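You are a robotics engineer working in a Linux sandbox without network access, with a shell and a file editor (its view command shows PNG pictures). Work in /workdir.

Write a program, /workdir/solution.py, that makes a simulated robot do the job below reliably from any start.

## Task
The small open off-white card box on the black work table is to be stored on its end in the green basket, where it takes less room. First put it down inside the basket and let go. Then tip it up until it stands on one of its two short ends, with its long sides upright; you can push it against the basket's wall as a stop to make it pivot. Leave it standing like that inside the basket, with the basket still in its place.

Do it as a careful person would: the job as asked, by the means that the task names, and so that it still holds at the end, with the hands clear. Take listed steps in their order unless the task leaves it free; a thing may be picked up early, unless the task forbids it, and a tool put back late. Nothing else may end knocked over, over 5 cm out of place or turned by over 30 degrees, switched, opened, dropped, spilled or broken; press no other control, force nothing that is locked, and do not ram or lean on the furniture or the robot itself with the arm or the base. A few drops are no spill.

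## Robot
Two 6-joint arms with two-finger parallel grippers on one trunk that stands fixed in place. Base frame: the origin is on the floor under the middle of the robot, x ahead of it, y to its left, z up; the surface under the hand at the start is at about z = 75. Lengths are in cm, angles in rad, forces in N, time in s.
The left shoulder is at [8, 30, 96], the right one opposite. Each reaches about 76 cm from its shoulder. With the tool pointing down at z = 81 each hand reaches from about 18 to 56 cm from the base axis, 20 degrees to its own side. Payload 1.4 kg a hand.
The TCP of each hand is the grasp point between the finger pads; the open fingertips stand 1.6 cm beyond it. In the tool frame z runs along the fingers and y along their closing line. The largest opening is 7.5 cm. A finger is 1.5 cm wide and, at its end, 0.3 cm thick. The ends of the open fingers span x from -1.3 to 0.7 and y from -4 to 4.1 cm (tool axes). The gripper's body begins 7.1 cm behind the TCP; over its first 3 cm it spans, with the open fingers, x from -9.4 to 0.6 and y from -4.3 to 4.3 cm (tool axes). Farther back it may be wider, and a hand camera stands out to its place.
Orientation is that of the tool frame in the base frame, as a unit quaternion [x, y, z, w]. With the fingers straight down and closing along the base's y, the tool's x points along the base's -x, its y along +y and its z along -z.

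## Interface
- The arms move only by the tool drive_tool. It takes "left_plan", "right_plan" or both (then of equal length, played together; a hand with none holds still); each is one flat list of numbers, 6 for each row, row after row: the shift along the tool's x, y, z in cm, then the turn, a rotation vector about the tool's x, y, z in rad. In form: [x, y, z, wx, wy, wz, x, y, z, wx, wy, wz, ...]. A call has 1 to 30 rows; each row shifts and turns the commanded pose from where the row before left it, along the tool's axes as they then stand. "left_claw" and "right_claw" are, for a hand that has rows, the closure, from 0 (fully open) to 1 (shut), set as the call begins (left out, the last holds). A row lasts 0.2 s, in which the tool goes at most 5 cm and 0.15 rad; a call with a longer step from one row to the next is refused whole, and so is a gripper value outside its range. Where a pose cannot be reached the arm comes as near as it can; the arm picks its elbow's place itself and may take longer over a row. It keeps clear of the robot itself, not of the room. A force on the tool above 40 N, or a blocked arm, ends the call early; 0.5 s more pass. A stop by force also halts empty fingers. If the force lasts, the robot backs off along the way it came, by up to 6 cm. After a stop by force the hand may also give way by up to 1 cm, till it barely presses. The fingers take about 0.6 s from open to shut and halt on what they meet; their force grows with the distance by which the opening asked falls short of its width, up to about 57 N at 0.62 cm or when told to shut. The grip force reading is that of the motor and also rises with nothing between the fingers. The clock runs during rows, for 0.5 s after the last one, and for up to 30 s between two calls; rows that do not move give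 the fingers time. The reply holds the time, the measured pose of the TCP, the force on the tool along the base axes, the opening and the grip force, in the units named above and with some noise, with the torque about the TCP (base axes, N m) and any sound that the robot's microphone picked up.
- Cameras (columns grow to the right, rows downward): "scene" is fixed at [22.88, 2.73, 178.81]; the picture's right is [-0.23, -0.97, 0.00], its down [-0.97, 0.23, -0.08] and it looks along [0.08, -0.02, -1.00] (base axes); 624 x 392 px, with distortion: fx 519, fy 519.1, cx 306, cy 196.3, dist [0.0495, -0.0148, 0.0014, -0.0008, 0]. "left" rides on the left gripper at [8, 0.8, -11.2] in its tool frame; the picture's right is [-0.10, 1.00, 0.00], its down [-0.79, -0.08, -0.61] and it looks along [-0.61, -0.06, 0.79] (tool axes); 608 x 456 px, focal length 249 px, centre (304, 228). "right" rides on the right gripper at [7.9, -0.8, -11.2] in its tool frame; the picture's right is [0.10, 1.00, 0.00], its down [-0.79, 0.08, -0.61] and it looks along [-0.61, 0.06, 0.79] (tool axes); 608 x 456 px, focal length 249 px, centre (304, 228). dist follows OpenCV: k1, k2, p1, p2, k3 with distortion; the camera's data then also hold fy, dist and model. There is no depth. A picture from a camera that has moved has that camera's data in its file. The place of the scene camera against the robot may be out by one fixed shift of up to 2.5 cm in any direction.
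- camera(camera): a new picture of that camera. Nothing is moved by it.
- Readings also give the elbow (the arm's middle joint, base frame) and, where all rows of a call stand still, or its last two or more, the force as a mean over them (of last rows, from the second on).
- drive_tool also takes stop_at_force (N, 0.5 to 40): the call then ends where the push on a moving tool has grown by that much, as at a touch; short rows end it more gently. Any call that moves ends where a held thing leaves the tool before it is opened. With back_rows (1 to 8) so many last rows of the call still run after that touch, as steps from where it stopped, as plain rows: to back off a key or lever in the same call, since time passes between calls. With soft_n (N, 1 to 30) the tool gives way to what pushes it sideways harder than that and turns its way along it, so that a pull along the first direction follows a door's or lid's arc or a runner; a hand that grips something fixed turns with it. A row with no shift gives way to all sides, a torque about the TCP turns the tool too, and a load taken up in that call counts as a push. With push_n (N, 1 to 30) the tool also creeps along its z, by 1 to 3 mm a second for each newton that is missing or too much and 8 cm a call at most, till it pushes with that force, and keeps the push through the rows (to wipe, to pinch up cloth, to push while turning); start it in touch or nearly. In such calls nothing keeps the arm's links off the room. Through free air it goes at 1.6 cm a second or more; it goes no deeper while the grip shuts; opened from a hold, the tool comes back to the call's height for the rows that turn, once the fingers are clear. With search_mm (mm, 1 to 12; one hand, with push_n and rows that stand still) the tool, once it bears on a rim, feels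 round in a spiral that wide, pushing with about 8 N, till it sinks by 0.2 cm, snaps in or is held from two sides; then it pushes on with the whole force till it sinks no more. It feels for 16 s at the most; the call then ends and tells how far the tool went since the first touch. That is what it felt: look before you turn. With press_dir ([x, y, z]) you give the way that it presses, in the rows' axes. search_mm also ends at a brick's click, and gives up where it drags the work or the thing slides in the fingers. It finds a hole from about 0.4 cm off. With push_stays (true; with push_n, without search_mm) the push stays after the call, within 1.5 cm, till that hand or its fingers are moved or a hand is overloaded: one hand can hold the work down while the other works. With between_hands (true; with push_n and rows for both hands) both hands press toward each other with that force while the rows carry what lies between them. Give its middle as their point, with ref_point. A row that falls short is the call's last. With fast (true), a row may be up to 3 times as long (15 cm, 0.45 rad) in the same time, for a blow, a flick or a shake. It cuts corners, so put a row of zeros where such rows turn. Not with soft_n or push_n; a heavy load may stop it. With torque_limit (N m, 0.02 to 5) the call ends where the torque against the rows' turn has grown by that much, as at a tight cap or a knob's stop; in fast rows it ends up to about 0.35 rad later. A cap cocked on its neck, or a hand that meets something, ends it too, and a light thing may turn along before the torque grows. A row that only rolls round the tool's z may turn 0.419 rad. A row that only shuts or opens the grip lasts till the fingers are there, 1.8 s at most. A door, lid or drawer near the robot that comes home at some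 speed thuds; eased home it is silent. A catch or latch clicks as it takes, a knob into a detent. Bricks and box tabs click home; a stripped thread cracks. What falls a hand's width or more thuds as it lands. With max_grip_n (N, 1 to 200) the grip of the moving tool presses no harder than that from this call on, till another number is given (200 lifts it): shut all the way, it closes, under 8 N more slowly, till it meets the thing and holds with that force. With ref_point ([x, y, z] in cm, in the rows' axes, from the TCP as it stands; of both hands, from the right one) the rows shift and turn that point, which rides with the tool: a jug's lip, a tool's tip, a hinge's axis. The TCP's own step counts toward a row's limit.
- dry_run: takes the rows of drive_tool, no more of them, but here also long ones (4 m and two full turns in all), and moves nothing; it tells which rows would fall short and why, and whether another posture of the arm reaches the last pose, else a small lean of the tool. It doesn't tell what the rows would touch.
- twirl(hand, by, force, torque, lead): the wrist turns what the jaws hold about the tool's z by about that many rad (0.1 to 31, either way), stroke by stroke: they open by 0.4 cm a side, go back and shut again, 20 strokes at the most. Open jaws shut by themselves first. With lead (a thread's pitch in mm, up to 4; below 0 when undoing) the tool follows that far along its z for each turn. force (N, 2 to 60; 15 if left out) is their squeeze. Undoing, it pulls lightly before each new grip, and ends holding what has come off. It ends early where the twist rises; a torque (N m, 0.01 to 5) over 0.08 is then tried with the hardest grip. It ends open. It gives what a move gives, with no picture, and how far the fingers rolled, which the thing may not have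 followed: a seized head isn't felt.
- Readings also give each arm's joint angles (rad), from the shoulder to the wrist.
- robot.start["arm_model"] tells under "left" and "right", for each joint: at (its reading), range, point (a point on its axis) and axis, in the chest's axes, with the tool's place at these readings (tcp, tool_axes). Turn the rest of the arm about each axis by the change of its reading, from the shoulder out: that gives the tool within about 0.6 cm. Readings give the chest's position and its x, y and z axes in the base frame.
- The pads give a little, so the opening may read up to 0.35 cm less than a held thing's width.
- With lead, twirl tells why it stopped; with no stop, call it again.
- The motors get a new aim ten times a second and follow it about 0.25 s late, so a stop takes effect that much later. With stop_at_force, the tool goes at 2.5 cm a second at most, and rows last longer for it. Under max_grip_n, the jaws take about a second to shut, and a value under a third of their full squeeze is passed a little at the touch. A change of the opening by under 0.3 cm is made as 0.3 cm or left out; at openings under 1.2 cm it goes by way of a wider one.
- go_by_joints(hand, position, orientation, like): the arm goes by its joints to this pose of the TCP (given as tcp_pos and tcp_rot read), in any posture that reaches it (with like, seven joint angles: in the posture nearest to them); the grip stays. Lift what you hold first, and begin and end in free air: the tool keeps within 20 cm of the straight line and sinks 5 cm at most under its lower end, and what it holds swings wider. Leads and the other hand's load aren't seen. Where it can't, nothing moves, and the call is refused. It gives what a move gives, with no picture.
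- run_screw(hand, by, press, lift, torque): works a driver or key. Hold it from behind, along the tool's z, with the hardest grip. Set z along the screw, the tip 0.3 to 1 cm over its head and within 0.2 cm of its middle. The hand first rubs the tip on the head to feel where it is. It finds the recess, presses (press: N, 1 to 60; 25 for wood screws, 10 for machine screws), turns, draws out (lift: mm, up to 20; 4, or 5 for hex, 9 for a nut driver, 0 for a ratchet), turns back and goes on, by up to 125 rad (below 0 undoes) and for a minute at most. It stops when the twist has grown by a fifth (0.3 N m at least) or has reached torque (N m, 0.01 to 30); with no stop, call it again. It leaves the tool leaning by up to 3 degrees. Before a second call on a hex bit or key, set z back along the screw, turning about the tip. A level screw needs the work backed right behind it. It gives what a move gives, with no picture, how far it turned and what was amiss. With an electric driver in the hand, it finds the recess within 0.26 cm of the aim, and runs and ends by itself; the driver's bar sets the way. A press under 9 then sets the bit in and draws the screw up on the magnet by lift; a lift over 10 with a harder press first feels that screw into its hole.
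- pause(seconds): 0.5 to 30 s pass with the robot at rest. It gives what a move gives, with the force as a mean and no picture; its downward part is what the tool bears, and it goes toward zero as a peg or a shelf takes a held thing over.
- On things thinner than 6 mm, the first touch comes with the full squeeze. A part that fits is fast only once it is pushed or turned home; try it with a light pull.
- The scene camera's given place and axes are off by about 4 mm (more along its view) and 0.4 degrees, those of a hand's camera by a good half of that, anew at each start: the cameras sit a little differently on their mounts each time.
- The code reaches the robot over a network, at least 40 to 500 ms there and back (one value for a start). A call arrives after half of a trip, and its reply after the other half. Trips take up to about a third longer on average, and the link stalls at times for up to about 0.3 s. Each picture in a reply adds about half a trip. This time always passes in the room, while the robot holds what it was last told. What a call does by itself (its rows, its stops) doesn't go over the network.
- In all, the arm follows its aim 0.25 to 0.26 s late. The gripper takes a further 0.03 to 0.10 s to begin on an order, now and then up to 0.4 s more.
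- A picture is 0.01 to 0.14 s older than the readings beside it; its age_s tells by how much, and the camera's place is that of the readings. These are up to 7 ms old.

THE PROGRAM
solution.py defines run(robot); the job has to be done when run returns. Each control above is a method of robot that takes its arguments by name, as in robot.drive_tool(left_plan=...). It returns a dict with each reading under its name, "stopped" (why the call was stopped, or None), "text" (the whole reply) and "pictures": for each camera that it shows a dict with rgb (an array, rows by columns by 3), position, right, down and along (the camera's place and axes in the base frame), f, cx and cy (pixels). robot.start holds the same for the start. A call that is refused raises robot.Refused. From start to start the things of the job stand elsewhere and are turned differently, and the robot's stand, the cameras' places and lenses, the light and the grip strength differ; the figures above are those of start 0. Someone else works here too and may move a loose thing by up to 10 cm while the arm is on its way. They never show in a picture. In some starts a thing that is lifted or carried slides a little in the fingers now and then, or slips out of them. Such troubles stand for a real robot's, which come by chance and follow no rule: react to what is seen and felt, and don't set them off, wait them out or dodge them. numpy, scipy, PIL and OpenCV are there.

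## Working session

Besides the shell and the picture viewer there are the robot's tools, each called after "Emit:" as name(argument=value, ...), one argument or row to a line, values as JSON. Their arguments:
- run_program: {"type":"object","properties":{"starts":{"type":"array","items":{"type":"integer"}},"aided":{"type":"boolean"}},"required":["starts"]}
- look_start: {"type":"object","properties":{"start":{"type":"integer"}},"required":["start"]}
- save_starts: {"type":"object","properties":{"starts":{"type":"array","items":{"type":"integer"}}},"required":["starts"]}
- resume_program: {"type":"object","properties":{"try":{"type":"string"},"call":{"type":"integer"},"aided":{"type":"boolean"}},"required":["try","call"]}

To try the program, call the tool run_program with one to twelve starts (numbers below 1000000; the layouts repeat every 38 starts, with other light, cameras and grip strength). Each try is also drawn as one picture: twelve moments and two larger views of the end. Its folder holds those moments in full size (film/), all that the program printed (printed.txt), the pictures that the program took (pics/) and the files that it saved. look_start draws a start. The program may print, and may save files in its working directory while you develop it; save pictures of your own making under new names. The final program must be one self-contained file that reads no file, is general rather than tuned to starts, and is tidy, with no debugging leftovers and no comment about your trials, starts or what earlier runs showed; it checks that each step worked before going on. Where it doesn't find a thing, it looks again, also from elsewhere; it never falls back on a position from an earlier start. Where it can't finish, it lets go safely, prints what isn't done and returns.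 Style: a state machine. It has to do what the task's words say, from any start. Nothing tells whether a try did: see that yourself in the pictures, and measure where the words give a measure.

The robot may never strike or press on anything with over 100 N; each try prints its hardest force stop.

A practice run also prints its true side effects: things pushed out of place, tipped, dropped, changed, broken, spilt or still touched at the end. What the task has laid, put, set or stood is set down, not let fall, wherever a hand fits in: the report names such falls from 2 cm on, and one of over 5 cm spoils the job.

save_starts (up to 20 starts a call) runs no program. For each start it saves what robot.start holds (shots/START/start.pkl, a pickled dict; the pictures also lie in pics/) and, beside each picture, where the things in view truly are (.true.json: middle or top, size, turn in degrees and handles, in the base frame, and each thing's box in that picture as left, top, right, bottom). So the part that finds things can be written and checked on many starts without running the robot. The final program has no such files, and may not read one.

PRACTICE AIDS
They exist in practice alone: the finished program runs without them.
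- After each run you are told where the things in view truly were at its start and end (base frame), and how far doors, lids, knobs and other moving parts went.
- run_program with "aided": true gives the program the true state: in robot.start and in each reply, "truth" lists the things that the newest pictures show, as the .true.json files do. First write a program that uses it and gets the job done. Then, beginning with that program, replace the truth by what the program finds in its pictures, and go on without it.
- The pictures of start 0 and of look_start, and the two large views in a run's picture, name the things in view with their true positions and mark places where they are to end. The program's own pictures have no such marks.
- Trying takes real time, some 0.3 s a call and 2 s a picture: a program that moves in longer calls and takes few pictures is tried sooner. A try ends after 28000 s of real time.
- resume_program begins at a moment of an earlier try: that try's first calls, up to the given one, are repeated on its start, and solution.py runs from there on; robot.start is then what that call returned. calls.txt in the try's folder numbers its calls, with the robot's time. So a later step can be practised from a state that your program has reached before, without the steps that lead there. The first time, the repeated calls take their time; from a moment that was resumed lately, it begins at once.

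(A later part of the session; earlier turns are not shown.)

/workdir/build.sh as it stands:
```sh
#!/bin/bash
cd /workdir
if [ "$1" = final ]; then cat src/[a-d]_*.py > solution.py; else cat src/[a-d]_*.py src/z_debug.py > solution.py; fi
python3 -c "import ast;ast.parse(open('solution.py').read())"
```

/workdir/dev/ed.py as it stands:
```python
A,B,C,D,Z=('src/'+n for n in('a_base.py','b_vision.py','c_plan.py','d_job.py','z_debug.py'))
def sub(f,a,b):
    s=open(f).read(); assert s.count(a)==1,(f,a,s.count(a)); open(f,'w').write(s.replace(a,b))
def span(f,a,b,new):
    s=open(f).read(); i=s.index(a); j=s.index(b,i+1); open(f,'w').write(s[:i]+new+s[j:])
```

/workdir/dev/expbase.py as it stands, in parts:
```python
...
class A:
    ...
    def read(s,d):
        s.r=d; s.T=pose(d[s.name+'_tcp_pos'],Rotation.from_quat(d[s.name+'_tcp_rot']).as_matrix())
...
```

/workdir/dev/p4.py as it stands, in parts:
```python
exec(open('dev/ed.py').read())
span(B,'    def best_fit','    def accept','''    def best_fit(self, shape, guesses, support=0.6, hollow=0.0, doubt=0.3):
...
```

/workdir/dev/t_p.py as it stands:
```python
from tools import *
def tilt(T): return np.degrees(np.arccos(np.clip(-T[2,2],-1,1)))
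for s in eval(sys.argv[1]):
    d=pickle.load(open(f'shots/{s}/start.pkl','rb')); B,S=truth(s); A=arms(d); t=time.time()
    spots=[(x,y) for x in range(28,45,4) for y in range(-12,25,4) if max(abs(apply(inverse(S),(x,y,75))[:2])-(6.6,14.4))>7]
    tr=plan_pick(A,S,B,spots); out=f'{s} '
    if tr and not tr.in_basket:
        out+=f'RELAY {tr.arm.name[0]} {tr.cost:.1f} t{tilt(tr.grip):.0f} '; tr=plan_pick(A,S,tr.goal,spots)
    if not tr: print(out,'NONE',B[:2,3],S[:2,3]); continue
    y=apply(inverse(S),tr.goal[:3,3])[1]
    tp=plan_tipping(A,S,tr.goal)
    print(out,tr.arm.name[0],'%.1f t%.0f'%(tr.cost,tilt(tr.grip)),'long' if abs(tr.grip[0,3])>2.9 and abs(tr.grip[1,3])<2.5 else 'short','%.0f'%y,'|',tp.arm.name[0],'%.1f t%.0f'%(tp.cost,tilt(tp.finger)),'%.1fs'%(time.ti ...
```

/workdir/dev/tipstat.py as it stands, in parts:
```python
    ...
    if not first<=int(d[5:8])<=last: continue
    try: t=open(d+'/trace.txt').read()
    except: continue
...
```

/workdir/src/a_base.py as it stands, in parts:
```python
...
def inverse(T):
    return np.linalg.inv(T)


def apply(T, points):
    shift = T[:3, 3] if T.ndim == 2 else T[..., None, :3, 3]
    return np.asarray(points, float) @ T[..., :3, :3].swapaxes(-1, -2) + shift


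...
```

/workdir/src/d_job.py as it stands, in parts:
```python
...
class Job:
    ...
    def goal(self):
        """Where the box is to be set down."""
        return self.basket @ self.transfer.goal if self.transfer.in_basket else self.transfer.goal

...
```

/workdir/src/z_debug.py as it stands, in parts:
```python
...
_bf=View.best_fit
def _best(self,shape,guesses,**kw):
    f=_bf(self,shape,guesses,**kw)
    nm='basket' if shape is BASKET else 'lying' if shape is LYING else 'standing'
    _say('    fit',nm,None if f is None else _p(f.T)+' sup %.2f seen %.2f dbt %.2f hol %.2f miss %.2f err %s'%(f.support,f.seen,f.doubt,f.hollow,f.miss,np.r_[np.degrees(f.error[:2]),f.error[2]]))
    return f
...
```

Emit:
run_program(
  starts=[142,143,144,145,146,147,148,149,150,151,152,153],
)

```text
start 142: the program ran to its end; ended at 6 s after 3 calls; force stops 0; side effects: none; picture: runs/027_start142/film.png
truly, at the start (base frame, cm): small white box middle [43.1, 17.2, 76.7], turned 61.0 degrees; green basket top [31.3, -6.9, 75.4], turned -161.0 degrees; green basket middle [31.3, -6.9, 78.0], turned -161.0 degrees; bench scale tare button middle [53.4, -18.5, 76.9], slid to -0.0 (shut 0.0, open 0.2); lid middle [59.0, 7.0, 80.9], turned -180.0 degrees; cord lock button middle [50.9, -32.1, 75.4], slid to -0.0 (shut 0.0, open 0.4); finished cord lock middle [51.4, -32.6, 75.4], turned -134.0 degrees
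truly, at the end (base frame, cm): small white box middle [43.1, 17.2, 76.7], turned 61.0 degrees; green basket top [31.3, -6.9, 75.4], turned -161.0 degrees; green basket middle [31.3, -6.9, 78.0], turned -161.0 degrees; cord lock button middle [52.3, -36.3, 75.4], slid to -0.0 (shut 0.0, open 0.4); cord lock button middle [50.9, -32.1, 75.4], slid to -0.0 (shut 0.0, open 0.4); finished cord lock middle [51.4, -32.6, 75.4], turned -134.0 degrees; finished cord lock middle [52.8, -35.8, 75.4], turned -51.0 degrees; spring stock bag middle [57.2, -44.5, 76.1]; shell stock bag middle [56.9, -55.2, 76.6]; finished cord lock middle [55.8, -36.9, 75.4], turned 81.0 degrees; finished cord lock middle [54.6, -33.4, 75.4], turned 119.0 degrees; cord lock button middle [57.8, -34.4, 75.4], slid to -0.0 (shut 0.0, open 0.4)
truly, parts that move: bench scale tare button slides from 0 (shut) to 2 (open) mm: -0 at the start, -0 to -0 on the way, -0 at the end; cord lock button slides from 0 (shut) to 4 (open) mm: -0 at the start, -0 to -0 on the way, -0 at the end
Traceback (most recent call last):
  File "solution.py", line 1112, in run
    try: j.run()
         ~~~~~^^
  File "solution.py", line 736, in run
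    state = state()
  File "solution.py", line 1082, in g
    try: return f(self)
                ~^^^^^^
  File "solution.py", line 864, in survey
    if self.see_basket(view, WORK_MIDDLE, WORK_RADIUS) and self.see_box(view, WORK_MIDDLE, WORK_RADIUS):
                                                           ~~~~~~~~~~~~^^^^^^^^^^^^^^^^^^^^^^^^^^^^^^^^
  File "solution.py", line 785, in see_box
    fits = [view.best_fit(LYING, guesses, support, hollow)]
            ~~~~~~~~~~~~~^^^^^^^^^^^^^^^^^^^^^^^^^^^^^^^^^
TypeError: _best() takes 3 positional arguments but 5 were given
surv !

start 143: the program ran to its end; ended at 6 s after 3 calls; force stops 0; side effects: none; picture: runs/027_start143/film.png
truly, at the start (base frame, cm): small white box middle [48.4, 9.6, 76.7], turned -98.0 degrees; green basket top [39.9, -11.8, 75.4], turned 97.0 degrees; green basket middle [39.9, -11.8, 78.0], turned 97.0 degrees; bench scale tare button middle [58.4, -18.5, 76.9], slid to -0.0 (shut 0.0, open 0.2); cord lock button middle [55.9, -32.1, 75.4], slid to -0.0 (shut 0.0, open 0.4); finished cord lock middle [56.4, -32.6, 75.4], turned -134.0 degrees; cord lock button middle [57.3, -36.2, 75.4], slid to -0.0 (shut 0.0, open 0.4); finished cord lock middle [57.8, -35.8, 75.4], turned -51.0 degrees; finished cord lock middle [59.6, -33.4, 75.4], turned 119.0 degrees; cord lock button middle [60.2, -33.1, 75.4], slid to -0.0 (shut 0.0, open 0.4); parts scoop middle [64.8, -26.2, 77.1], turned -180.0 degrees
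truly, at the end (base frame, cm): small white box middle [48.4, 9.6, 76.7], turned -98.0 degrees; green basket top [39.9, -11.8, 75.4], turned 97.0 degrees; green basket middle [39.9, -11.8, 78.0], turned 97.0 degrees; cord lock button middle [57.3, -36.2, 75.4], slid to -0.0 (shut 0.0, open 0.4); cord lock button middle [55.9, -32.1, 75.4], slid to -0.0 (shut 0.0, open 0.4); finished cord lock middle [56.4, -32.6, 75.4], turned -134.0 degrees; finished cord lock middle [57.8, -35.8, 75.4], turned -51.0 degrees
truly, parts that move: bench scale tare button slides from 0 (shut) to 2 (open) mm: -0 at the start, -0 to -0 on the way, -0 at the end; cord lock button slides from 0 (shut) to 4 (open) mm: -0 at the start, -0 to -0 on the way, -0 at the end
Traceback (most recent call last):
  File "solution.py", line 1112, in run
    try: j.run()
         ~~~~~^^
  File "solution.py", line 736, in run
    state = state()
  File "solution.py", line 1082, in g
    try: return f(self)
                ~^^^^^^
  File "solution.py", line 864, in survey
    if self.see_basket(view, WORK_MIDDLE, WORK_RADIUS) and self.see_box(view, WORK_MIDDLE, WORK_RADIUS):
                                                           ~~~~~~~~~~~~^^^^^^^^^^^^^^^^^^^^^^^^^^^^^^^^
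  File "solution.py", line 785, in see_box
    fits = [view.best_fit(LYING, guesses, support, hollow)]
            ~~~~~~~~~~~~~^^^^^^^^^^^^^^^^^^^^^^^^^^^^^^^^^
TypeError: _best() takes 3 positional arguments but 5 were given
surv !

start 144: the program ran to its end; ended at 8 s after 3 calls; force stops 0; side effects: none; picture: runs/027_start144/film.png
truly, at the start (base frame, cm): small white box middle [32.5, 6.1, 76.7], turned 11.0 degrees; green basket top [32.2, -22.1, 75.4], turned -174.0 degrees; green basket middle [32.2, -22.1, 78.0], turned -174.0 degrees; cord lock button middle [50.9, -32.1, 75.4], slid to -0.0 (shut 0.0, open 0.4); finished cord lock middle [51.4, -32.6, 75.4], turned -134.0 degrees; cord lock button middle [52.3, -36.3, 75.4], slid to -0.0 (shut 0.0, open 0.4); finished cord lock middle [52.8, -35.8, 75.4], turned -51.0 degrees; lid middle [59.0, 7.0, 80.9], turned -180.0 degrees; finished cord lock middle [54.6, -33.4, 75.4], turned 119.0 degrees; bench scale tare button middle [53.4, -18.5, 76.9], slid to -0.0 (shut 0.0, open 0.2); cord lock button middle [55.2, -33.1, 75.4], slid to -0.0 (shut 0.0, open 0.4); finished cord lock middle [55.8, -36.9, 75.4], turned 81.0 degrees; lidded box middle [59.0, 7.0, 78.0], turned -180.0 degrees; cord lock button middle [57.8, -34.4, 75.4], slid to -0.0 (shut 0.0, open 0.4); finished cord lock middle [58.5, -34.4, 75.4], turned -86.0 degrees; spring stock bag middle [57.2, -44.5, 76.1]
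truly, at the end (base frame, cm): small white box middle [32.5, 6.1, 76.7], turned 11.0 degrees; green basket top [32.2, -22.1, 75.4], turned -174.0 degrees; green basket middle [32.2, -22.1, 78.0], turned -174.0 degrees; cord lock button middle [52.3, -36.3, 75.4], slid to -0.0 (shut 0.0, open 0.4); cord lock button middle [50.9, -32.1, 75.4], slid to -0.0 (shut 0.0, open 0.4); finished cord lock middle [51.4, -32.6, 75.4], turned -134.0 degrees; finished cord lock middle [52.8, -35.8, 75.4], turned -51.0 degrees; spring stock bag middle [57.2, -44.5, 76.1]; finished cord lock middle [54.6, -33.4, 75.4], turned 119.0 degrees; finished cord lock middle [55.8, -36.9, 75.4], turned 81.0 degrees; shell stock bag middle [56.9, -55.2, 76.6]; cord lock button middle [55.2, -33.1, 75.4], slid to -0.0 (shut 0.0, open 0.4); cord lock button middle [56.5, -37.0, 75.4], slid to -0.0 (shut 0.0, open 0.4); cord lock button middle [57.8, -34.4, 75.4], slid to -0.0 (shut 0.0, open 0.4); finished cord lock middle [58.5, -34.4, 75.4], turned -86.0 degrees; finished cord lock middle [59.6, -37.1, 75.4], turned 70.0 degrees
truly, parts that move: cord lock button slides from 0 (shut) to 4 (open) mm: -0 at the start, -0 to -0 on the way, -0 at the end; bench scale tare button slides from 0 (shut) to 2 (open) mm: -0 at the start, -0 to -0 on the way, -0 at the end
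Traceback (most recent call last):
  File "solution.py", line 1112, in run
    try: j.run()
         ~~~~~^^
  File "solution.py", line 736, in run
    state = state()
  File "solution.py", line 1082, in g
    try: return f(self)
                ~^^^^^^
  File "solution.py", line 864, in survey
    if self.see_basket(view, WORK_MIDDLE, WORK_RADIUS) and self.see_box(view, WORK_MIDDLE, WORK_RADIUS):
                                                           ~~~~~~~~~~~~^^^^^^^^^^^^^^^^^^^^^^^^^^^^^^^^
  File "solution.py", line 785, in see_box
    fits = [view.best_fit(LYING, guesses, support, hollow)]
            ~~~~~~~~~~~~~^^^^^^^^^^^^^^^^^^^^^^^^^^^^^^^^^
TypeError: _best() takes 3 positional arguments but 5 were given
surv !

start 145: the program ran to its end; ended at 6 s after 3 calls; force stops 0; side effects: none; picture: runs/027_start145/film.png
truly, at the start (base frame, cm): small white box middle [32.2, 16.9, 76.7], turned 133.0 degrees; green basket top [37.6, -15.0, 75.4], turned -127.0 degrees; green basket middle [37.6, -15.0, 78.0], turned -127.0 degrees; bench scale tare button middle [58.4, -13.5, 76.9], slid to -0.0 (shut 0.0, open 0.2); cord lock button middle [55.9, -27.1, 75.4], slid to -0.0 (shut 0.0, open 0.4); finished cord lock middle [56.4, -27.6, 75.4], turned -134.0 degrees; finished cord lock middle [57.8, -30.8, 75.4], turned -51.0 degrees; finished cord lock middle [59.6, -28.4, 75.4], turned 119.0 degrees; finished cord lock middle [60.9, -31.8, 75.4], turned 81.0 degrees; parts scoop middle [64.8, -21.2, 77.1], turned -180.0 degrees; cord lock button middle [62.8, -29.4, 75.4], slid to -0.0 (shut 0.0, open 0.4); finished cord lock middle [63.5, -29.4, 75.4], turned -86.0 degrees
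truly, at the end (base frame, cm): small white box middle [32.2, 16.9, 76.7], turned 133.0 degrees; green basket top [37.6, -15.0, 75.4], turned -127.0 degrees; green basket middle [37.6, -15.0, 78.0], turned -127.0 degrees
truly, parts that move: bench scale tare button slides from 0 (shut) to 2 (open) mm: -0 at the start, -0 to -0 on the way, -0 at the end; cord lock button slides from 0 (shut) to 4 (open) mm: -0 at the start, -0 to -0 on the way, -0 at the end
Traceback (most recent call last):
  File "solution.py", line 1112, in run
    try: j.run()
         ~~~~~^^
  File "solution.py", line 736, in run
    state = state()
  File "solution.py", line 1082, in g
    try: return f(self)
                ~^^^^^^
  File "solution.py", line 864, in survey
    if self.see_basket(view, WORK_MIDDLE, WORK_RADIUS) and self.see_box(view, WORK_MIDDLE, WORK_RADIUS):
                                                           ~~~~~~~~~~~~^^^^^^^^^^^^^^^^^^^^^^^^^^^^^^^^
  File "solution.py", line 785, in see_box
    fits = [view.best_fit(LYING, guesses, support, hollow)]
            ~~~~~~~~~~~~~^^^^^^^^^^^^^^^^^^^^^^^^^^^^^^^^^
TypeError: _best() takes 3 positional arguments but 5 were given
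surv !

start 146: the program ran to its end; ended at 6 s after 3 calls; force stops 0; side effects: none; picture: runs/027_start146/film.png
truly, at the start (base frame, cm): small white box middle [29.1, 37.8, 76.7], turned 111.0 degrees; green basket top [39.1, 10.4, 75.4], turned 76.0 degrees; green basket middle [39.1, 10.4, 78.0], turned 76.0 degrees; lid middle [40.3, 50.2, 80.9], turned -135.0 degrees; lidded box middle [40.3, 50.2, 78.0], turned -135.0 degrees; bench scale tare button middle [54.4, 28.2, 76.9], slid to -0.0 (shut 0.0, open 0.2); bench scale middle [56.6, 38.2, 75.9], turned -45.0 degrees; work lamp middle [57.9, 59.5, 97.8], turned 45.0 degrees
truly, at the end (base frame, cm): small white box middle [29.1, 37.8, 76.7], turned 111.0 degrees; green basket top [39.1, 10.4, 75.4], turned 76.0 degrees; green basket middle [39.1, 10.4, 78.0], turned 76.0 degrees; lid middle [40.3, 50.2, 80.9], turned -135.0 degrees; lidded box middle [40.3, 50.2, 78.0], turned -135.0 degrees; work lamp middle [57.9, 59.5, 97.8], turned 45.0 degrees; bench scale middle [56.6, 38.2, 75.9], turned -45.0 degrees; bench scale tare button middle [54.4, 28.2, 76.9], slid to -0.0 (shut 0.0, open 0.2)
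truly, parts that move: bench scale tare button slides from 0 (shut) to 2 (open) mm: -0 at the start, -0 to -0 on the way, -0 at the end
Traceback (most recent call last):
  File "solution.py", line 1112, in run
    try: j.run()
         ~~~~~^^
  File "solution.py", line 736, in run
    state = state()
  File "solution.py", line 1082, in g
    try: return f(self)
                ~^^^^^^
  File "solution.py", line 864, in survey
    if self.see_basket(view, WORK_MIDDLE, WORK_RADIUS) and self.see_box(view, WORK_MIDDLE, WORK_RADIUS):
                                                           ~~~~~~~~~~~~^^^^^^^^^^^^^^^^^^^^^^^^^^^^^^^^
  File "solution.py", line 785, in see_box
    fits = [view.best_fit(LYING, guesses, support, hollow)]
            ~~~~~~~~~~~~~^^^^^^^^^^^^^^^^^^^^^^^^^^^^^^^^^
TypeError: _best() takes 3 positional arguments but 5 were given
surv !

start 147: the program ran to its end; ended at 8 s after 3 calls; force stops 0; side effects: none; picture: runs/027_start147/film.png
truly, at the start (base frame, cm): small white box middle [34.9, 20.1, 76.7], turned 16.0 degrees; green basket top [37.1, -10.6, 75.4], turned 17.0 degrees; green basket middle [37.1, -10.6, 78.0], turned 17.0 degrees; bench scale tare button middle [53.4, -13.5, 76.9], slid to -0.0 (shut 0.0, open 0.2); lid middle [59.0, 12.0, 80.9], turned -180.0 degrees; finished cord lock middle [51.4, -27.6, 75.4], turned -134.0 degrees; lidded box middle [59.0, 12.0, 78.0], turned -180.0 degrees; finished cord lock middle [54.6, -28.4, 75.4], turned 119.0 degrees; finished cord lock middle [52.8, -30.8, 75.4], turned -51.0 degrees; parts scoop middle [59.8, -21.2, 77.1], turned -180.0 degrees; bench scale middle [62.0, -8.0, 75.9], turned -90.0 degrees; finished cord lock middle [55.9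, -31.8, 75.4], turned 81.0 degrees; cord lock button middle [57.8, -29.4, 75.4], slid to -0.0 (shut 0.0, open 0.4); finished cord lock middle [58.5, -29.4, 75.4], turned -86.0 degrees; finished cord lock middle [59.6, -32.1, 75.4], turned 70.0 degrees; cord lock button middle [60.2, -32.3, 75.4], slid to -0.0 (shut 0.0, open 0.4)
truly, at the end (base frame, cm): small white box middle [34.9, 20.1, 76.7], turned 16.0 degrees; green basket top [37.1, -10.6, 75.4], turned 17.0 degrees; green basket middle [37.1, -10.6, 78.0], turned 17.0 degrees; shell stock bag middle [56.9, -50.1, 76.6]; cord lock button middle [52.3, -31.2, 75.4], slid to -0.0 (shut 0.0, open 0.4); finished cord lock middle [52.8, -30.8, 75.4], turned -51.0 degrees; cord lock button middle [50.9, -27.1, 75.4], slid to -0.0 (shut 0.0, open 0.4); spring stock bag middle [57.2, -39.5, 76.1]; finished cord lock middle [51.4, -27.6, 75.4], turned -134.0 degrees; scorched reject shell middle [51.5, -67.0, 75.4], turned 125.0 degrees; finished cord lock middle [55.9, -31.8, 75.4], turned 81.0 degrees; finished cord lock middle [54.6, -28.4, 75.4], turned 119.0 degrees; cord lock button middle [56.5, -31.9, 75.4], slid to -0.0 (shut 0.0, open 0.4); cord lock button middle [55.2, -28.1, 75.4], slid to -0.0 (shut 0.0, open 0.4); plastic tub middle [60.5, -60.0, 79.3], turned 90.0 degrees
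truly, parts that move: bench scale tare button slides from 0 (shut) to 2 (open) mm: -0 at the start, -0 to -0 on the way, -0 at the end; cord lock button slides from 0 (shut) to 4 (open) mm: -0 at the start, -0 to -0 on the way, -0 at the end
Traceback (most recent call last):
  File "solution.py", line 1112, in run
    try: j.run()
         ~~~~~^^
  File "solution.py", line 736, in run
    state = state()
  File "solution.py", line 1082, in g
    try: return f(self)
                ~^^^^^^
  File "solution.py", line 864, in survey
    if self.see_basket(view, WORK_MIDDLE, WORK_RADIUS) and self.see_box(view, WORK_MIDDLE, WORK_RADIUS):
                                                           ~~~~~~~~~~~~^^^^^^^^^^^^^^^^^^^^^^^^^^^^^^^^
  File "solution.py", line 785, in see_box
    fits = [view.best_fit(LYING, guesses, support, hollow)]
            ~~~~~~~~~~~~~^^^^^^^^^^^^^^^^^^^^^^^^^^^^^^^^^
TypeError: _best() takes 3 positional arguments but 5 were given
surv !

start 148: the program ran to its end; ended at 7 s after 3 calls; force stops 0; side effects: none; picture: runs/027_start148/film.png
truly, at the start (base frame, cm): small white box middle [54.4, 25.4, 76.7], turned 61.0 degrees; green basket top [42.5, -9.0, 75.4], turned -160.0 degrees; green basket middle [42.5, -9.0, 78.0], turned -160.0 degrees; cord lock button middle [60.9, -22.1, 75.4], slid to -0.0 (shut 0.0, open 0.4); bench scale tare button middle [63.4, -8.5, 76.9], slid to -0.0 (shut 0.0, open 0.2); finished cord lock middle [61.4, -22.6, 75.4], turned -134.0 degrees; finished cord lock middle [62.8, -25.8, 75.4], turned -51.0 degrees; finished cord lock middle [64.6, -23.4, 75.4], turned 119.0 degrees; cord lock button middle [65.2, -23.1, 75.4], slid to -0.0 (shut 0.0, open 0.4);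 finished cord lock middle [65.8, -26.9, 75.4], turned 81.0 degrees
truly, at the end (base frame, cm): small white box middle [54.4, 25.4, 76.7], turned 61.0 degrees; green basket top [42.5, -9.0, 75.4], turned -160.0 degrees; green basket middle [42.5, -9.0, 78.0], turned -160.0 degrees
truly, parts that move: cord lock button slides from 0 (shut) to 4 (open) mm: -0 at the start, -0 to -0 on the way, -0 at the end; bench scale tare button slides from 0 (shut) to 2 (open) mm: -0 at the start, -0 to -0 on the way, -0 at the end
Traceback (most recent call last):
  File "solution.py", line 1112, in run
    try: j.run()
         ~~~~~^^
  File "solution.py", line 736, in run
    state = state()
  File "solution.py", line 1082, in g
    try: return f(self)
                ~^^^^^^
  File "solution.py", line 864, in survey
    if self.see_basket(view, WORK_MIDDLE, WORK_RADIUS) and self.see_box(view, WORK_MIDDLE, WORK_RADIUS):
                                                           ~~~~~~~~~~~~^^^^^^^^^^^^^^^^^^^^^^^^^^^^^^^^
  File "solution.py", line 785, in see_box
    fits = [view.best_fit(LYING, guesses, support, hollow)]
            ~~~~~~~~~~~~~^^^^^^^^^^^^^^^^^^^^^^^^^^^^^^^^^
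TypeError: _best() takes 3 positional arguments but 5 were given
surv !

start 149: the program ran to its end; ended at 7 s after 3 calls; force stops 0; side effects: none; picture: runs/027_start149/film.png
truly, at the start (base frame, cm): small white box middle [47.2, 21.3, 76.7], turned 141.0 degrees; green basket top [32.5, -3.8, 75.4], turned -171.0 degrees; green basket middle [32.5, -3.8, 78.0], turned -171.0 degrees; bench scale tare button middle [58.4, -13.5, 76.9], slid to -0.0 (shut 0.0, open 0.2); cord lock button middle [55.9, -27.1, 75.4], slid to -0.0 (shut 0.0, open 0.4); finished cord lock middle [56.4, -27.6, 75.4], turned -134.0 degrees
truly, at the end (base frame, cm): small white box middle [47.2, 21.3, 76.7], turned 141.0 degrees; green basket top [32.5, -3.8, 75.4], turned -171.0 degrees; green basket middle [32.5, -3.8, 78.0], turned -171.0 degrees; cord lock button middle [57.3, -31.2, 75.4], slid to -0.0 (shut 0.0, open 0.4)
truly, parts that move: bench scale tare button slides from 0 (shut) to 2 (open) mm: -0 at the start, -0 to -0 on the way, -0 at the end; cord lock button slides from 0 (shut) to 4 (open) mm: -0 at the start, -0 to -0 on the way, -0 at the end
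Traceback (most recent call last):
  File "solution.py", line 1112, in run
    try: j.run()
         ~~~~~^^
  File "solution.py", line 736, in run
    state = state()
  File "solution.py", line 1082, in g
    try: return f(self)
                ~^^^^^^
  File "solution.py", line 864, in survey
    if self.see_basket(view, WORK_MIDDLE, WORK_RADIUS) and self.see_box(view, WORK_MIDDLE, WORK_RADIUS):
                                                           ~~~~~~~~~~~~^^^^^^^^^^^^^^^^^^^^^^^^^^^^^^^^
  File "solution.py", line 785, in see_box
    fits = [view.best_fit(LYING, guesses, support, hollow)]
            ~~~~~~~~~~~~~^^^^^^^^^^^^^^^^^^^^^^^^^^^^^^^^^
TypeError: _best() takes 3 positional arguments but 5 were given
surv !

start 150: the program ran to its end; ended at 6 s after 3 calls; force stops 0; side effects: none; picture: runs/027_start150/film.png
truly, at the start (base frame, cm): small white box middle [41.1, 14.2, 76.7], turned 154.0 degrees; green basket top [43.5, -11.6, 75.4], turned -163.0 degrees; green basket middle [43.5, -11.6, 78.0], turned -163.0 degrees; cord lock button middle [60.9, -22.1, 75.4], slid to -0.0 (shut 0.0, open 0.4); finished cord lock middle [61.4, -22.6, 75.4], turned -134.0 degrees; bench scale tare button middle [63.4, -8.5, 76.9], slid to -0.0 (shut 0.0, open 0.2); cord lock button middle [62.3, -26.2, 75.4], slid to -0.0 (shut 0.0, open 0.4); finished cord lock middle [62.8, -25.8, 75.4], turned -51.0 degrees; finished cord lock middle [64.6, -23.4, 75.4], turned 119.0 degrees
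truly, at the end (base frame, cm): small white box middle [41.1, 14.2, 76.7], turned 154.0 degrees; green basket top [43.5, -11.6, 75.4], turned -163.0 degrees; green basket middle [43.5, -11.6, 78.0], turned -163.0 degrees
truly, parts that move: cord lock button slides from 0 (shut) to 4 (open) mm: -0 at the start, -0 to -0 on the way, -0 at the end; bench scale tare button slides from 0 (shut) to 2 (open) mm: -0 at the start, -0 to -0 on the way, -0 at the end
Traceback (most recent call last):
  File "solution.py", line 1112, in run
    try: j.run()
         ~~~~~^^
  File "solution.py", line 736, in run
    state = state()
  File "solution.py", line 1082, in g
    try: return f(self)
                ~^^^^^^
  File "solution.py", line 864, in survey
    if self.see_basket(view, WORK_MIDDLE, WORK_RADIUS) and self.see_box(view, WORK_MIDDLE, WORK_RADIUS):
                                                           ~~~~~~~~~~~~^^^^^^^^^^^^^^^^^^^^^^^^^^^^^^^^
  File "solution.py", line 785, in see_box
    fits = [view.best_fit(LYING, guesses, support, hollow)]
            ~~~~~~~~~~~~~^^^^^^^^^^^^^^^^^^^^^^^^^^^^^^^^^
TypeError: _best() takes 3 positional arguments but 5 were given
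surv !

start 151: the program ran to its end; ended at 8 s after 3 calls; force stops 0; side effects: none; picture: runs/027_start151/film.png
truly, at the start (base frame, cm): small white box middle [35.2, 10.3, 76.7], turned 59.0 degrees; green basket top [37.2, -17.3, 75.4], turned 177.0 degrees; green basket middle [37.2, -17.3, 78.0], turned 177.0 degrees; bench scale tare button middle [58.4, -13.5, 76.9], slid to -0.0 (shut 0.0, open 0.2); cord lock button middle [55.9, -27.1, 75.4], slid to -0.0 (shut 0.0, open 0.4); finished cord lock middle [56.4, -27.6, 75.4], turned -134.0 degrees; lid middle [64.0, 12.0, 80.9], turned -180.0 degrees; cord lock button middle [57.3, -31.3, 75.4], slid to -0.0 (shut 0.0, open 0.4); finished cord lock middle [57.8, -30.8, 75.4], turned -51.0 degrees; finished cord lock middle [59.6, -28.4, 75.4], turned 119.0 degrees; cord lock button middle [60.2, -28.1, 75.4], slid to -0.0 (shut 0.0, open 0.4); lidded box middle [64.0, 12.0, 78.0], turned -180.0 degrees; finished cord lock middle [60.8, -31.9, 75.4], turned 81.0 degrees
truly, at the end (base frame, cm): small white box middle [35.2, 10.3, 76.7], turned 59.0 degrees; green basket top [37.2, -17.3, 75.4], turned 177.0 degrees; green basket middle [37.2, -17.3, 78.0], turned 177.0 degrees
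truly, parts that move: bench scale tare button slides from 0 (shut) to 2 (open) mm: -0 at the start, -0 to -0 on the way, -0 at the end; cord lock button slides from 0 (shut) to 4 (open) mm: -0 at the start, -0 to -0 on the way, -0 at the end
Traceback (most recent call last):
  File "solution.py", line 1112, in run
    try: j.run()
         ~~~~~^^
  File "solution.py", line 736, in run
    state = state()
  File "solution.py", line 1082, in g
    try: return f(self)
                ~^^^^^^
  File "solution.py", line 864, in survey
    if self.see_basket(view, WORK_MIDDLE, WORK_RADIUS) and self.see_box(view, WORK_MIDDLE, WORK_RADIUS):
                                                           ~~~~~~~~~~~~^^^^^^^^^^^^^^^^^^^^^^^^^^^^^^^^
  File "solution.py", line 785, in see_box
    fits = [view.best_fit(LYING, guesses, support, hollow)]
            ~~~~~~~~~~~~~^^^^^^^^^^^^^^^^^^^^^^^^^^^^^^^^^
TypeError: _best() takes 3 positional arguments but 5 were given
surv !

start 152: the program ran to its end; ended at 10 s after 3 calls; force stops 0; side effects: none; picture: runs/027_start152/film.png
truly, at the start (base frame, cm): small white box middle [33.5, -1.9, 76.7], turned 22.0 degrees; green basket top [39.4, -26.3, 75.4], turned 168.0 degrees; green basket middle [39.4, -26.3, 78.0], turned 168.0 degrees; cord lock button middle [55.9, -32.1, 75.4], slid to -0.0 (shut 0.0, open 0.4); finished cord lock middle [56.4, -32.6, 75.4], turned -134.0 degrees; bench scale tare button middle [58.4, -18.5, 76.9], slid to -0.0 (shut 0.0, open 0.2); cord lock button middle [57.3, -36.3, 75.4], slid to -0.0 (shut 0.0, open 0.4); finished cord lock middle [57.8, -35.8, 75.4], turned -51.0 degrees; finished cord lock middle [59.6, -33.4, 75.4], turned 119.0 degrees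; cord lock button middle [60.2, -33.1, 75.4], slid to -0.0 (shut 0.0, open 0.4); lid middle [64.0, 7.0, 80.9], turned -180.0 degrees; finished cord lock middle [60.8, -36.9, 75.4], turned 81.0 degrees; cord lock button middle [61.5, -37.0, 75.4], slid to -0.0 (shut 0.0, open 0.4); cord lock button middle [62.8, -34.4, 75.4], slid to -0.0 (shut 0.0, open 0.4); lidded box middle [64.0, 7.0, 78.0], turned -180.0 degrees; finished cord lock middle [63.5, -34.4, 75.4], turned -86.0 degrees
truly, at the end (base frame, cm): small white box middle [33.5, -1.9, 76.7], turned 22.0 degrees; green basket top [39.4, -26.3, 75.4], turned 168.0 degrees; green basket middle [39.4, -26.3, 78.0], turned 168.0 degrees; cord lock button middle [57.3, -36.3, 75.4], slid to -0.0 (shut 0.0, open 0.4); cord lock button middle [55.9, -32.1, 75.4], slid to -0.0 (shut 0.0, open 0.4); finished cord lock middle [56.4, -32.6, 75.4], turned -134.0 degrees; finished cord lock middle [57.8, -35.8, 75.4], turned -51.0 degrees
truly, parts that move: cord lock button slides from 0 (shut) to 4 (open) mm: -0 at the start, -0 to -0 on the way, -0 at the end; bench scale tare button slides from 0 (shut) to 2 (open) mm: -0 at the start, -0 to -0 on the way, -0 at the end
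Traceback (most recent call last):
  File "solution.py", line 1112, in run
    try: j.run()
         ~~~~~^^
  File "solution.py", line 736, in run
    state = state()
  File "solution.py", line 1082, in g
    try: return f(self)
                ~^^^^^^
  File "solution.py", line 864, in survey
    if self.see_basket(view, WORK_MIDDLE, WORK_RADIUS) and self.see_box(view, WORK_MIDDLE, WORK_RADIUS):
                                                           ~~~~~~~~~~~~^^^^^^^^^^^^^^^^^^^^^^^^^^^^^^^^
  File "solution.py", line 785, in see_box
    fits = [view.best_fit(LYING, guesses, support, hollow)]
            ~~~~~~~~~~~~~^^^^^^^^^^^^^^^^^^^^^^^^^^^^^^^^^
TypeError: _best() takes 3 positional arguments but 5 were given
surv !

start 153: the program ran to its end; ended at 6 s after 3 calls; force stops 0; side effects: none; picture: runs/027_start153/film.png
truly, at the start (base frame, cm): small white box middle [48.8, 9.9, 76.7], turned -123.0 degrees; green basket top [42.6, -10.7, 75.4], turned -80.0 degrees; green basket middle [42.6, -10.7, 78.0], turned -80.0 degrees; bench scale tare button middle [63.4, -18.5, 76.9], slid to -0.0 (shut 0.0, open 0.2); cord lock button middle [60.9, -32.1, 75.4], slid to -0.0 (shut 0.0, open 0.4); finished cord lock middle [61.4, -32.6, 75.4], turned -134.0 degrees
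truly, at the end (base frame, cm): small white box middle [48.8, 9.9, 76.7], turned -123.0 degrees; green basket top [42.6, -10.7, 75.4], turned -80.0 degrees; green basket middle [42.6, -10.7, 78.0], turned -80.0 degrees
truly, parts that move: bench scale tare button slides from 0 (shut) to 2 (open) mm: -0 at the start, -0 to -0 on the way, -0 at the end; cord lock button slides from 0 (shut) to 4 (open) mm: -0 at the start, -0 to -0 on the way, -0 at the end
Traceback (most recent call last):
  File "solution.py", line 1112, in run
    try: j.run()
         ~~~~~^^
  File "solution.py", line 736, in run
    state = state()
  File "solution.py", line 1082, in g
    try: return f(self)
                ~^^^^^^
  File "solution.py", line 864, in survey
    if self.see_basket(view, WORK_MIDDLE, WORK_RADIUS) and self.see_box(view, WORK_MIDDLE, WORK_RADIUS):
                                                           ~~~~~~~~~~~~^^^^^^^^^^^^^^^^^^^^^^^^^^^^^^^^
  File "solution.py", line 785, in see_box
    fits = [view.best_fit(LYING, guesses, support, hollow)]
            ~~~~~~~~~~~~~^^^^^^^^^^^^^^^^^^^^^^^^^^^^^^^^^
TypeError: _best() takes 3 positional arguments but 5 were given
surv !
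```

```bash
cd /workdir; cat > /tmp/e2.py <<'EOF'
exec(open('dev/ed.py').read())
sub(Z,"def _best(self,shape,guesses,**kw):\n    f=_bf(self,shape,guesses,**kw)","def _best(self,shape,guesses,*a,**kw):\n    f=_bf(self,shape,guesses,*a,**kw)")
sub('dev/t_p.py',"y=apply(inverse(S),tr.goal[:3,3])[1]","tr=tr._replace(goal=S@tr.goal); y=apply(inverse(S),tr.goal[:3,3])[1]")
sub('dev/tipstat.py',"t=open(d+'/trace.txt').read()","t=re.sub(r'\\[\\d+\\] (roll_over|withdraw).*\\n','',open(d+'/trace.txt').read()).replace('press_rim','tip_up')")
EOF
python3 /tmp/e2.py && ./build.sh
```

```text
(no output)
```

Emit:
run_program(
  starts=[142],
)

```text
start 142: the program ran to its end; ended at 102 s after 55 calls; force stops 0; side effects: none; picture: runs/028_start142/film.png
truly, at the start (base frame, cm): small white box middle [43.1, 17.2, 76.7], turned 61.0 degrees; green basket top [31.3, -6.9, 75.4], turned -161.0 degrees; green basket middle [31.3, -6.9, 78.0], turned -161.0 degrees; bench scale tare button middle [53.4, -18.5, 76.9], slid to -0.0 (shut 0.0, open 0.2); lid middle [59.0, 7.0, 80.9], turned -180.0 degrees; cord lock button middle [50.9, -32.1, 75.4], slid to -0.0 (shut 0.0, open 0.4); finished cord lock middle [51.4, -32.6, 75.4], turned -134.0 degrees
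truly, at the end (base frame, cm): small white box middle [30.8, -5.2, 79.6], turned 20.0 degrees; green basket top [31.9, -7.1, 75.4], turned -161.0 degrees; green basket middle [31.9, -7.1, 78.0], turned -161.0 degrees; cord lock button middle [52.3, -36.3, 75.4], slid to -0.0 (shut 0.0, open 0.4); cord lock button middle [50.9, -32.1, 75.4], slid to -0.0 (shut 0.0, open 0.4); finished cord lock middle [51.4, -32.6, 75.4], turned -134.0 degrees; finished cord lock middle [52.8, -35.8, 75.4], turned -51.0 degrees; spring stock bag middle [57.2, -44.5, 76.1]; shell stock bag middle [56.9, -55.2, 76.6]; finished cord lock middle [55.8, -36.9, 75.4], turned 81.0 degrees; finished cord lock middle [54.6, -33.4, 75.4], turned 119.0 degrees; cord lock button middle [57.8, -34.4, 75.4], slid to -0.0 (shut 0.0, open 0.4)
truly, parts that move: bench scale tare button slides from 0 (shut) to 2 (open) mm: -0 at the start, -0 to -0 on the way, -0 at the end; cord lock button slides from 0 (shut) to 4 (open) mm: -0 at the start, -0 to -0 on the way, -0 at the end; work lamp switch slides from 0 (shut) to 2 (open) mm: -0 at the start, -0 to -0 on the way, -0 at the end
Done: the box stands on its end in the basket.
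surv plan appr pinc carr set_ plan go_o aim_ pres roll with chec fini
```

```bash
cd /workdir; cat runs/028_start142/trace.txt | cut -c1-190; python3 dev/tipstat.py 28
```

```text
[0] survey box None bk None
    l 8 at [ 23.53  46.33 100.74] lag [-0.04 -0.03 -0.26] op 7.49
    r 17 at [ 23.68 -46.42 100.97] lag [ 0.11 -0.06 -0.03] op 7.49
  pic 0 scene 
    fit basket (31.9 -8.2 75.0 y19) sup 1.00 seen 1.00 dbt 0.15 hol 0.00 miss 0.08 err [ 0.04  0.02 -0.62]
    fit lying (43.5 16.4 75.0 y61) sup 1.00 seen 1.00 dbt 0.20 hol 0.91 miss 0.43 err [ 0.04  0.02 -0.71]
[3] plan box (43.5 16.4 75.0 y61) bk (31.9 -8.2 75.0 y19)
[3] approach box (43.5 16.4 75.0 y61) bk (31.9 -8.2 75.0 y19)
    l 31 at [40.11 18.8  87.17] lag [0.   0.11 0.27] op 3.88
  pic 1 left 
    fit lying (43.1 17.3 75.0 y59) sup 1.00 seen 1.00 dbt 0.03 hol 1.00 miss 0.16 err [-2.96 -0.53  0.18]
[6] pinch box (43.1 17.3 75.0 y59) bk (31.9 -8.2 75.0 y19)
    l 5 at [39.78 19.51 83.06] lag [ 0.04 -0.12  0.34] op 3.88
  pic 2 left 
    fit lying (43.1 17.3 75.0 y59) sup 1.00 seen 0.89 dbt 0.02 hol 0.98 miss 0.18 err [-3.17 -0.75  0.17]
    l 2 at [39.76 19.54 81.6 ] lag [-0.01 -0.08  0.37] op 3.88
    l 6 at [39.92 19.53 77.7 ] lag [ 0.15 -0.17  0.35] op 3.88
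    l 7 at [39.82 19.66 77.44] lag [ 0.05 -0.04  0.09] op 0.28
    l 10 at [39.56 19.82 86.53] lag [-0.21  0.12 -0.62] op 0.28
[12] carry box (43.1 17.3 75.0 y59) bk (31.9 -8.2 75.0 y19)
    l 20 at [32.26 -7.82 87.97] lag [0.16 0.21 0.17] op 0.28
  pic 3 left 
    fit basket (31.5 -6.5 75.0 y17) sup 1.00 seen 0.69 dbt 0.03 hol 0.00 miss 0.20 err [-2.35  1.49 -0.26]
[14] set_down box (43.1 17.3 75.0 y59) bk (31.5 -6.5 75.0 y17)
    l 3 at [31.62 -6.11 85.01] lag [-0.13  0.21 -0.55] op 0.28
    l 7 at [31.85 -6.63 81.42] lag [-0.02 -0.11  0.5 ] op 0.28
    l 1 at [31.68 -6.31 80.92] lag [-0.09 -0.1   0.3 ] op 0.28
    l 2 at [31.7  -6.33 80.66] lag [-0.07 -0.12  0.44] op 0.28
    l 2 at [31.73 -6.38 80.33] lag [-0.04 -0.17  0.51] op 0.28
    l 2 at [31.75 -6.38 79.94] lag [-0.02 -0.17  0.52] op 0.28
    l 2 at [31.73 -6.4  79.59] lag [-0.04 -0.19  0.57] op 0.28
    l 2 at [31.71 -6.44 79.5 ] lag [-0.06 -0.23  0.88] op 0.28
    l 2 at [31.73 -6.45 79.5 ] lag [-0.04 -0.24  1.28] op 0.28
    l 7 at [31.77 -6.47 79.09] lag [ 0.   -0.26  0.87] op 1.47
    l 12 at [31.6  -5.99 88.37] lag [-0.17  0.22 -0.85] op 1.47
[25] plan box (32.7 -10.3 75.4 y17) bk (31.5 -6.5 75.0 y17)
[25] go_over_box box (32.7 -10.3 75.4 y17) bk (31.5 -6.5 75.0 y17)
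    l 39 at [ 23.72  46.47 100.85] lag [ 0.15  0.11 -0.15] op 1.47
    r 29 at [32.05 -6.21 87.98] lag [0.04 0.07 0.34] op 1.5
  pic 4 right 
    fit lying (32.6 -11.1 75.4 y17) sup 1.00 seen 1.00 dbt 0.02 hol 0.62 miss 0.13 err [ 2.02 -0.04 -0.29]
    fit basket (31.8 -7.4 75.0 y17) sup 1.00 seen 0.36 dbt 0.18 hol 0.00 miss 0.25 err [ 2.29 -0.01 -0.28]
[29] aim_at_rim box (32.6 -11.1 75.4 y17) bk (31.8 -7.2 75.0 y17)
    r 4 at [31.92 -6.77 84.23] lag [0.02 0.13 0.3 ] op 1.5
  pic 5 right 
    fit lying (32.7 -11.0 75.4 y17) sup 1.00 seen 1.00 dbt 0.02 hol 0.56 miss 0.13 err [ 2.53 -0.12 -0.31]
    r 1 at [31.9  -6.75 83.29] lag [-0.06  0.04  0.14] op 1.5
[32] press_rim box (32.7 -11.0 75.4 y17) bk (31.8 -7.2 75.0 y17)
    r 3 tip [-0.18 -0.38  4.48] lag [-0.13 -0.2   0.42] F2
    r 1 tip [-0.01 -0.28  4.16] lag [-0.13 -0.25  0.4 ] F1
    r 2 tip [-0.   -0.23  3.54] lag [-0.13 -0.2   0.38] F1
    r 2 tip [-0.03 -0.22  3.36] lag [-0.16 -0.19  0.8 ] F4
    r 2 tip [-0.09 -0.2   3.31] lag [-0.2  -0.19  1.36] F8
[37] roll_over box (32.7 -11.0 75.4 y17) bk (31.8 -7.2 75.0 y17)
    r 2 tip [-0.07 -0.31  3.29] lag [-0.17  0.18  1.35] F7
    r 2 tip [-0.06 -0.64  3.27] lag [-0.15  0.33  1.33] F8
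    r 2 tip [-0.16 -1.47  3.18] lag [-0.25  0.02  1.24] F5
    r 2 tip [ 0.05 -1.71  2.15] lag [-0.06  0.28  0.2 ] F1
    r 2 tip [ 0.16 -1.91  1.62] lag [0.04 0.27 0.27] F2
    r 2 tip [ 0.15 -2.07  1.1 ] lag [0.04 0.31 0.35] F1
    r 2 tip [ 0.18 -2.22  0.44] lag [0.06 0.36 0.29] F2
    r 2 tip [ 0.17 -2.29  0.23] lag [0.05 0.49 0.68] F3
    r 2 tip [ 0.18 -2.33  0.2 ] lag [0.06 0.63 1.25] F6
    r 2 tip [-0.1  -2.86  0.19] lag [-0.21  0.61  1.25] F7
    r 2 tip [-0.19 -3.45  0.23] lag [-0.29  0.52  1.29] F6
[48] withdraw box (32.7 -11.0 75.4 y17) bk (31.8 -7.2 75.0 y17)
    r 6 tip [ 0.19 -3.14  0.98] lag [ 0.35  0.31 -0.46] F-2
    r 10 tip [-0.23 -6.4   1.98] lag [-0.06  0.27  0.24] F0
    r 32 tip [ 0.09 -6.9  12.14] lag [ 0.23  0.25 -0.63] F-2
[52] check box (31.0 -5.6 75.4 y-163) bk (31.8 -7.2 75.0 y17)
  pic 6 right 
    fit lying None
    fit standing (31.4 -6.1 75.4 y19) sup 1.00 seen 1.00 dbt 0.02 hol 0.00 miss 0.13 err [ 2.93 -0.08 -0.59]
[53] finish box (31.4 -6.1 75.4 y-161) bk (31.8 -7.2 75.0 y17)
    r 29 at [ 23.43 -46.62 100.88] lag [-0.14 -0.26 -0.12] op 1.5
  pic 7 scene 
    fit basket (32.4 -8.4 75.0 y19) sup 1.00 seen 1.00 dbt 0.15 hol 0.00 miss 0.09 err [ 0.04  0.03 -0.7 ]
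    fit lying None
    fit standing (31.1 -6.2 75.4 y21) sup 1.00 seen 1.00 dbt 0.27 hol 0.00 miss 0.31 err [ 0.04  0.03 -0.74]
028_start142   r ok n16 y0 -0.23 bear y -0.20 z 3.31 zmin0 3.27 end y -3.5 z  0.23 dz 3.08 ylag 0.5
```

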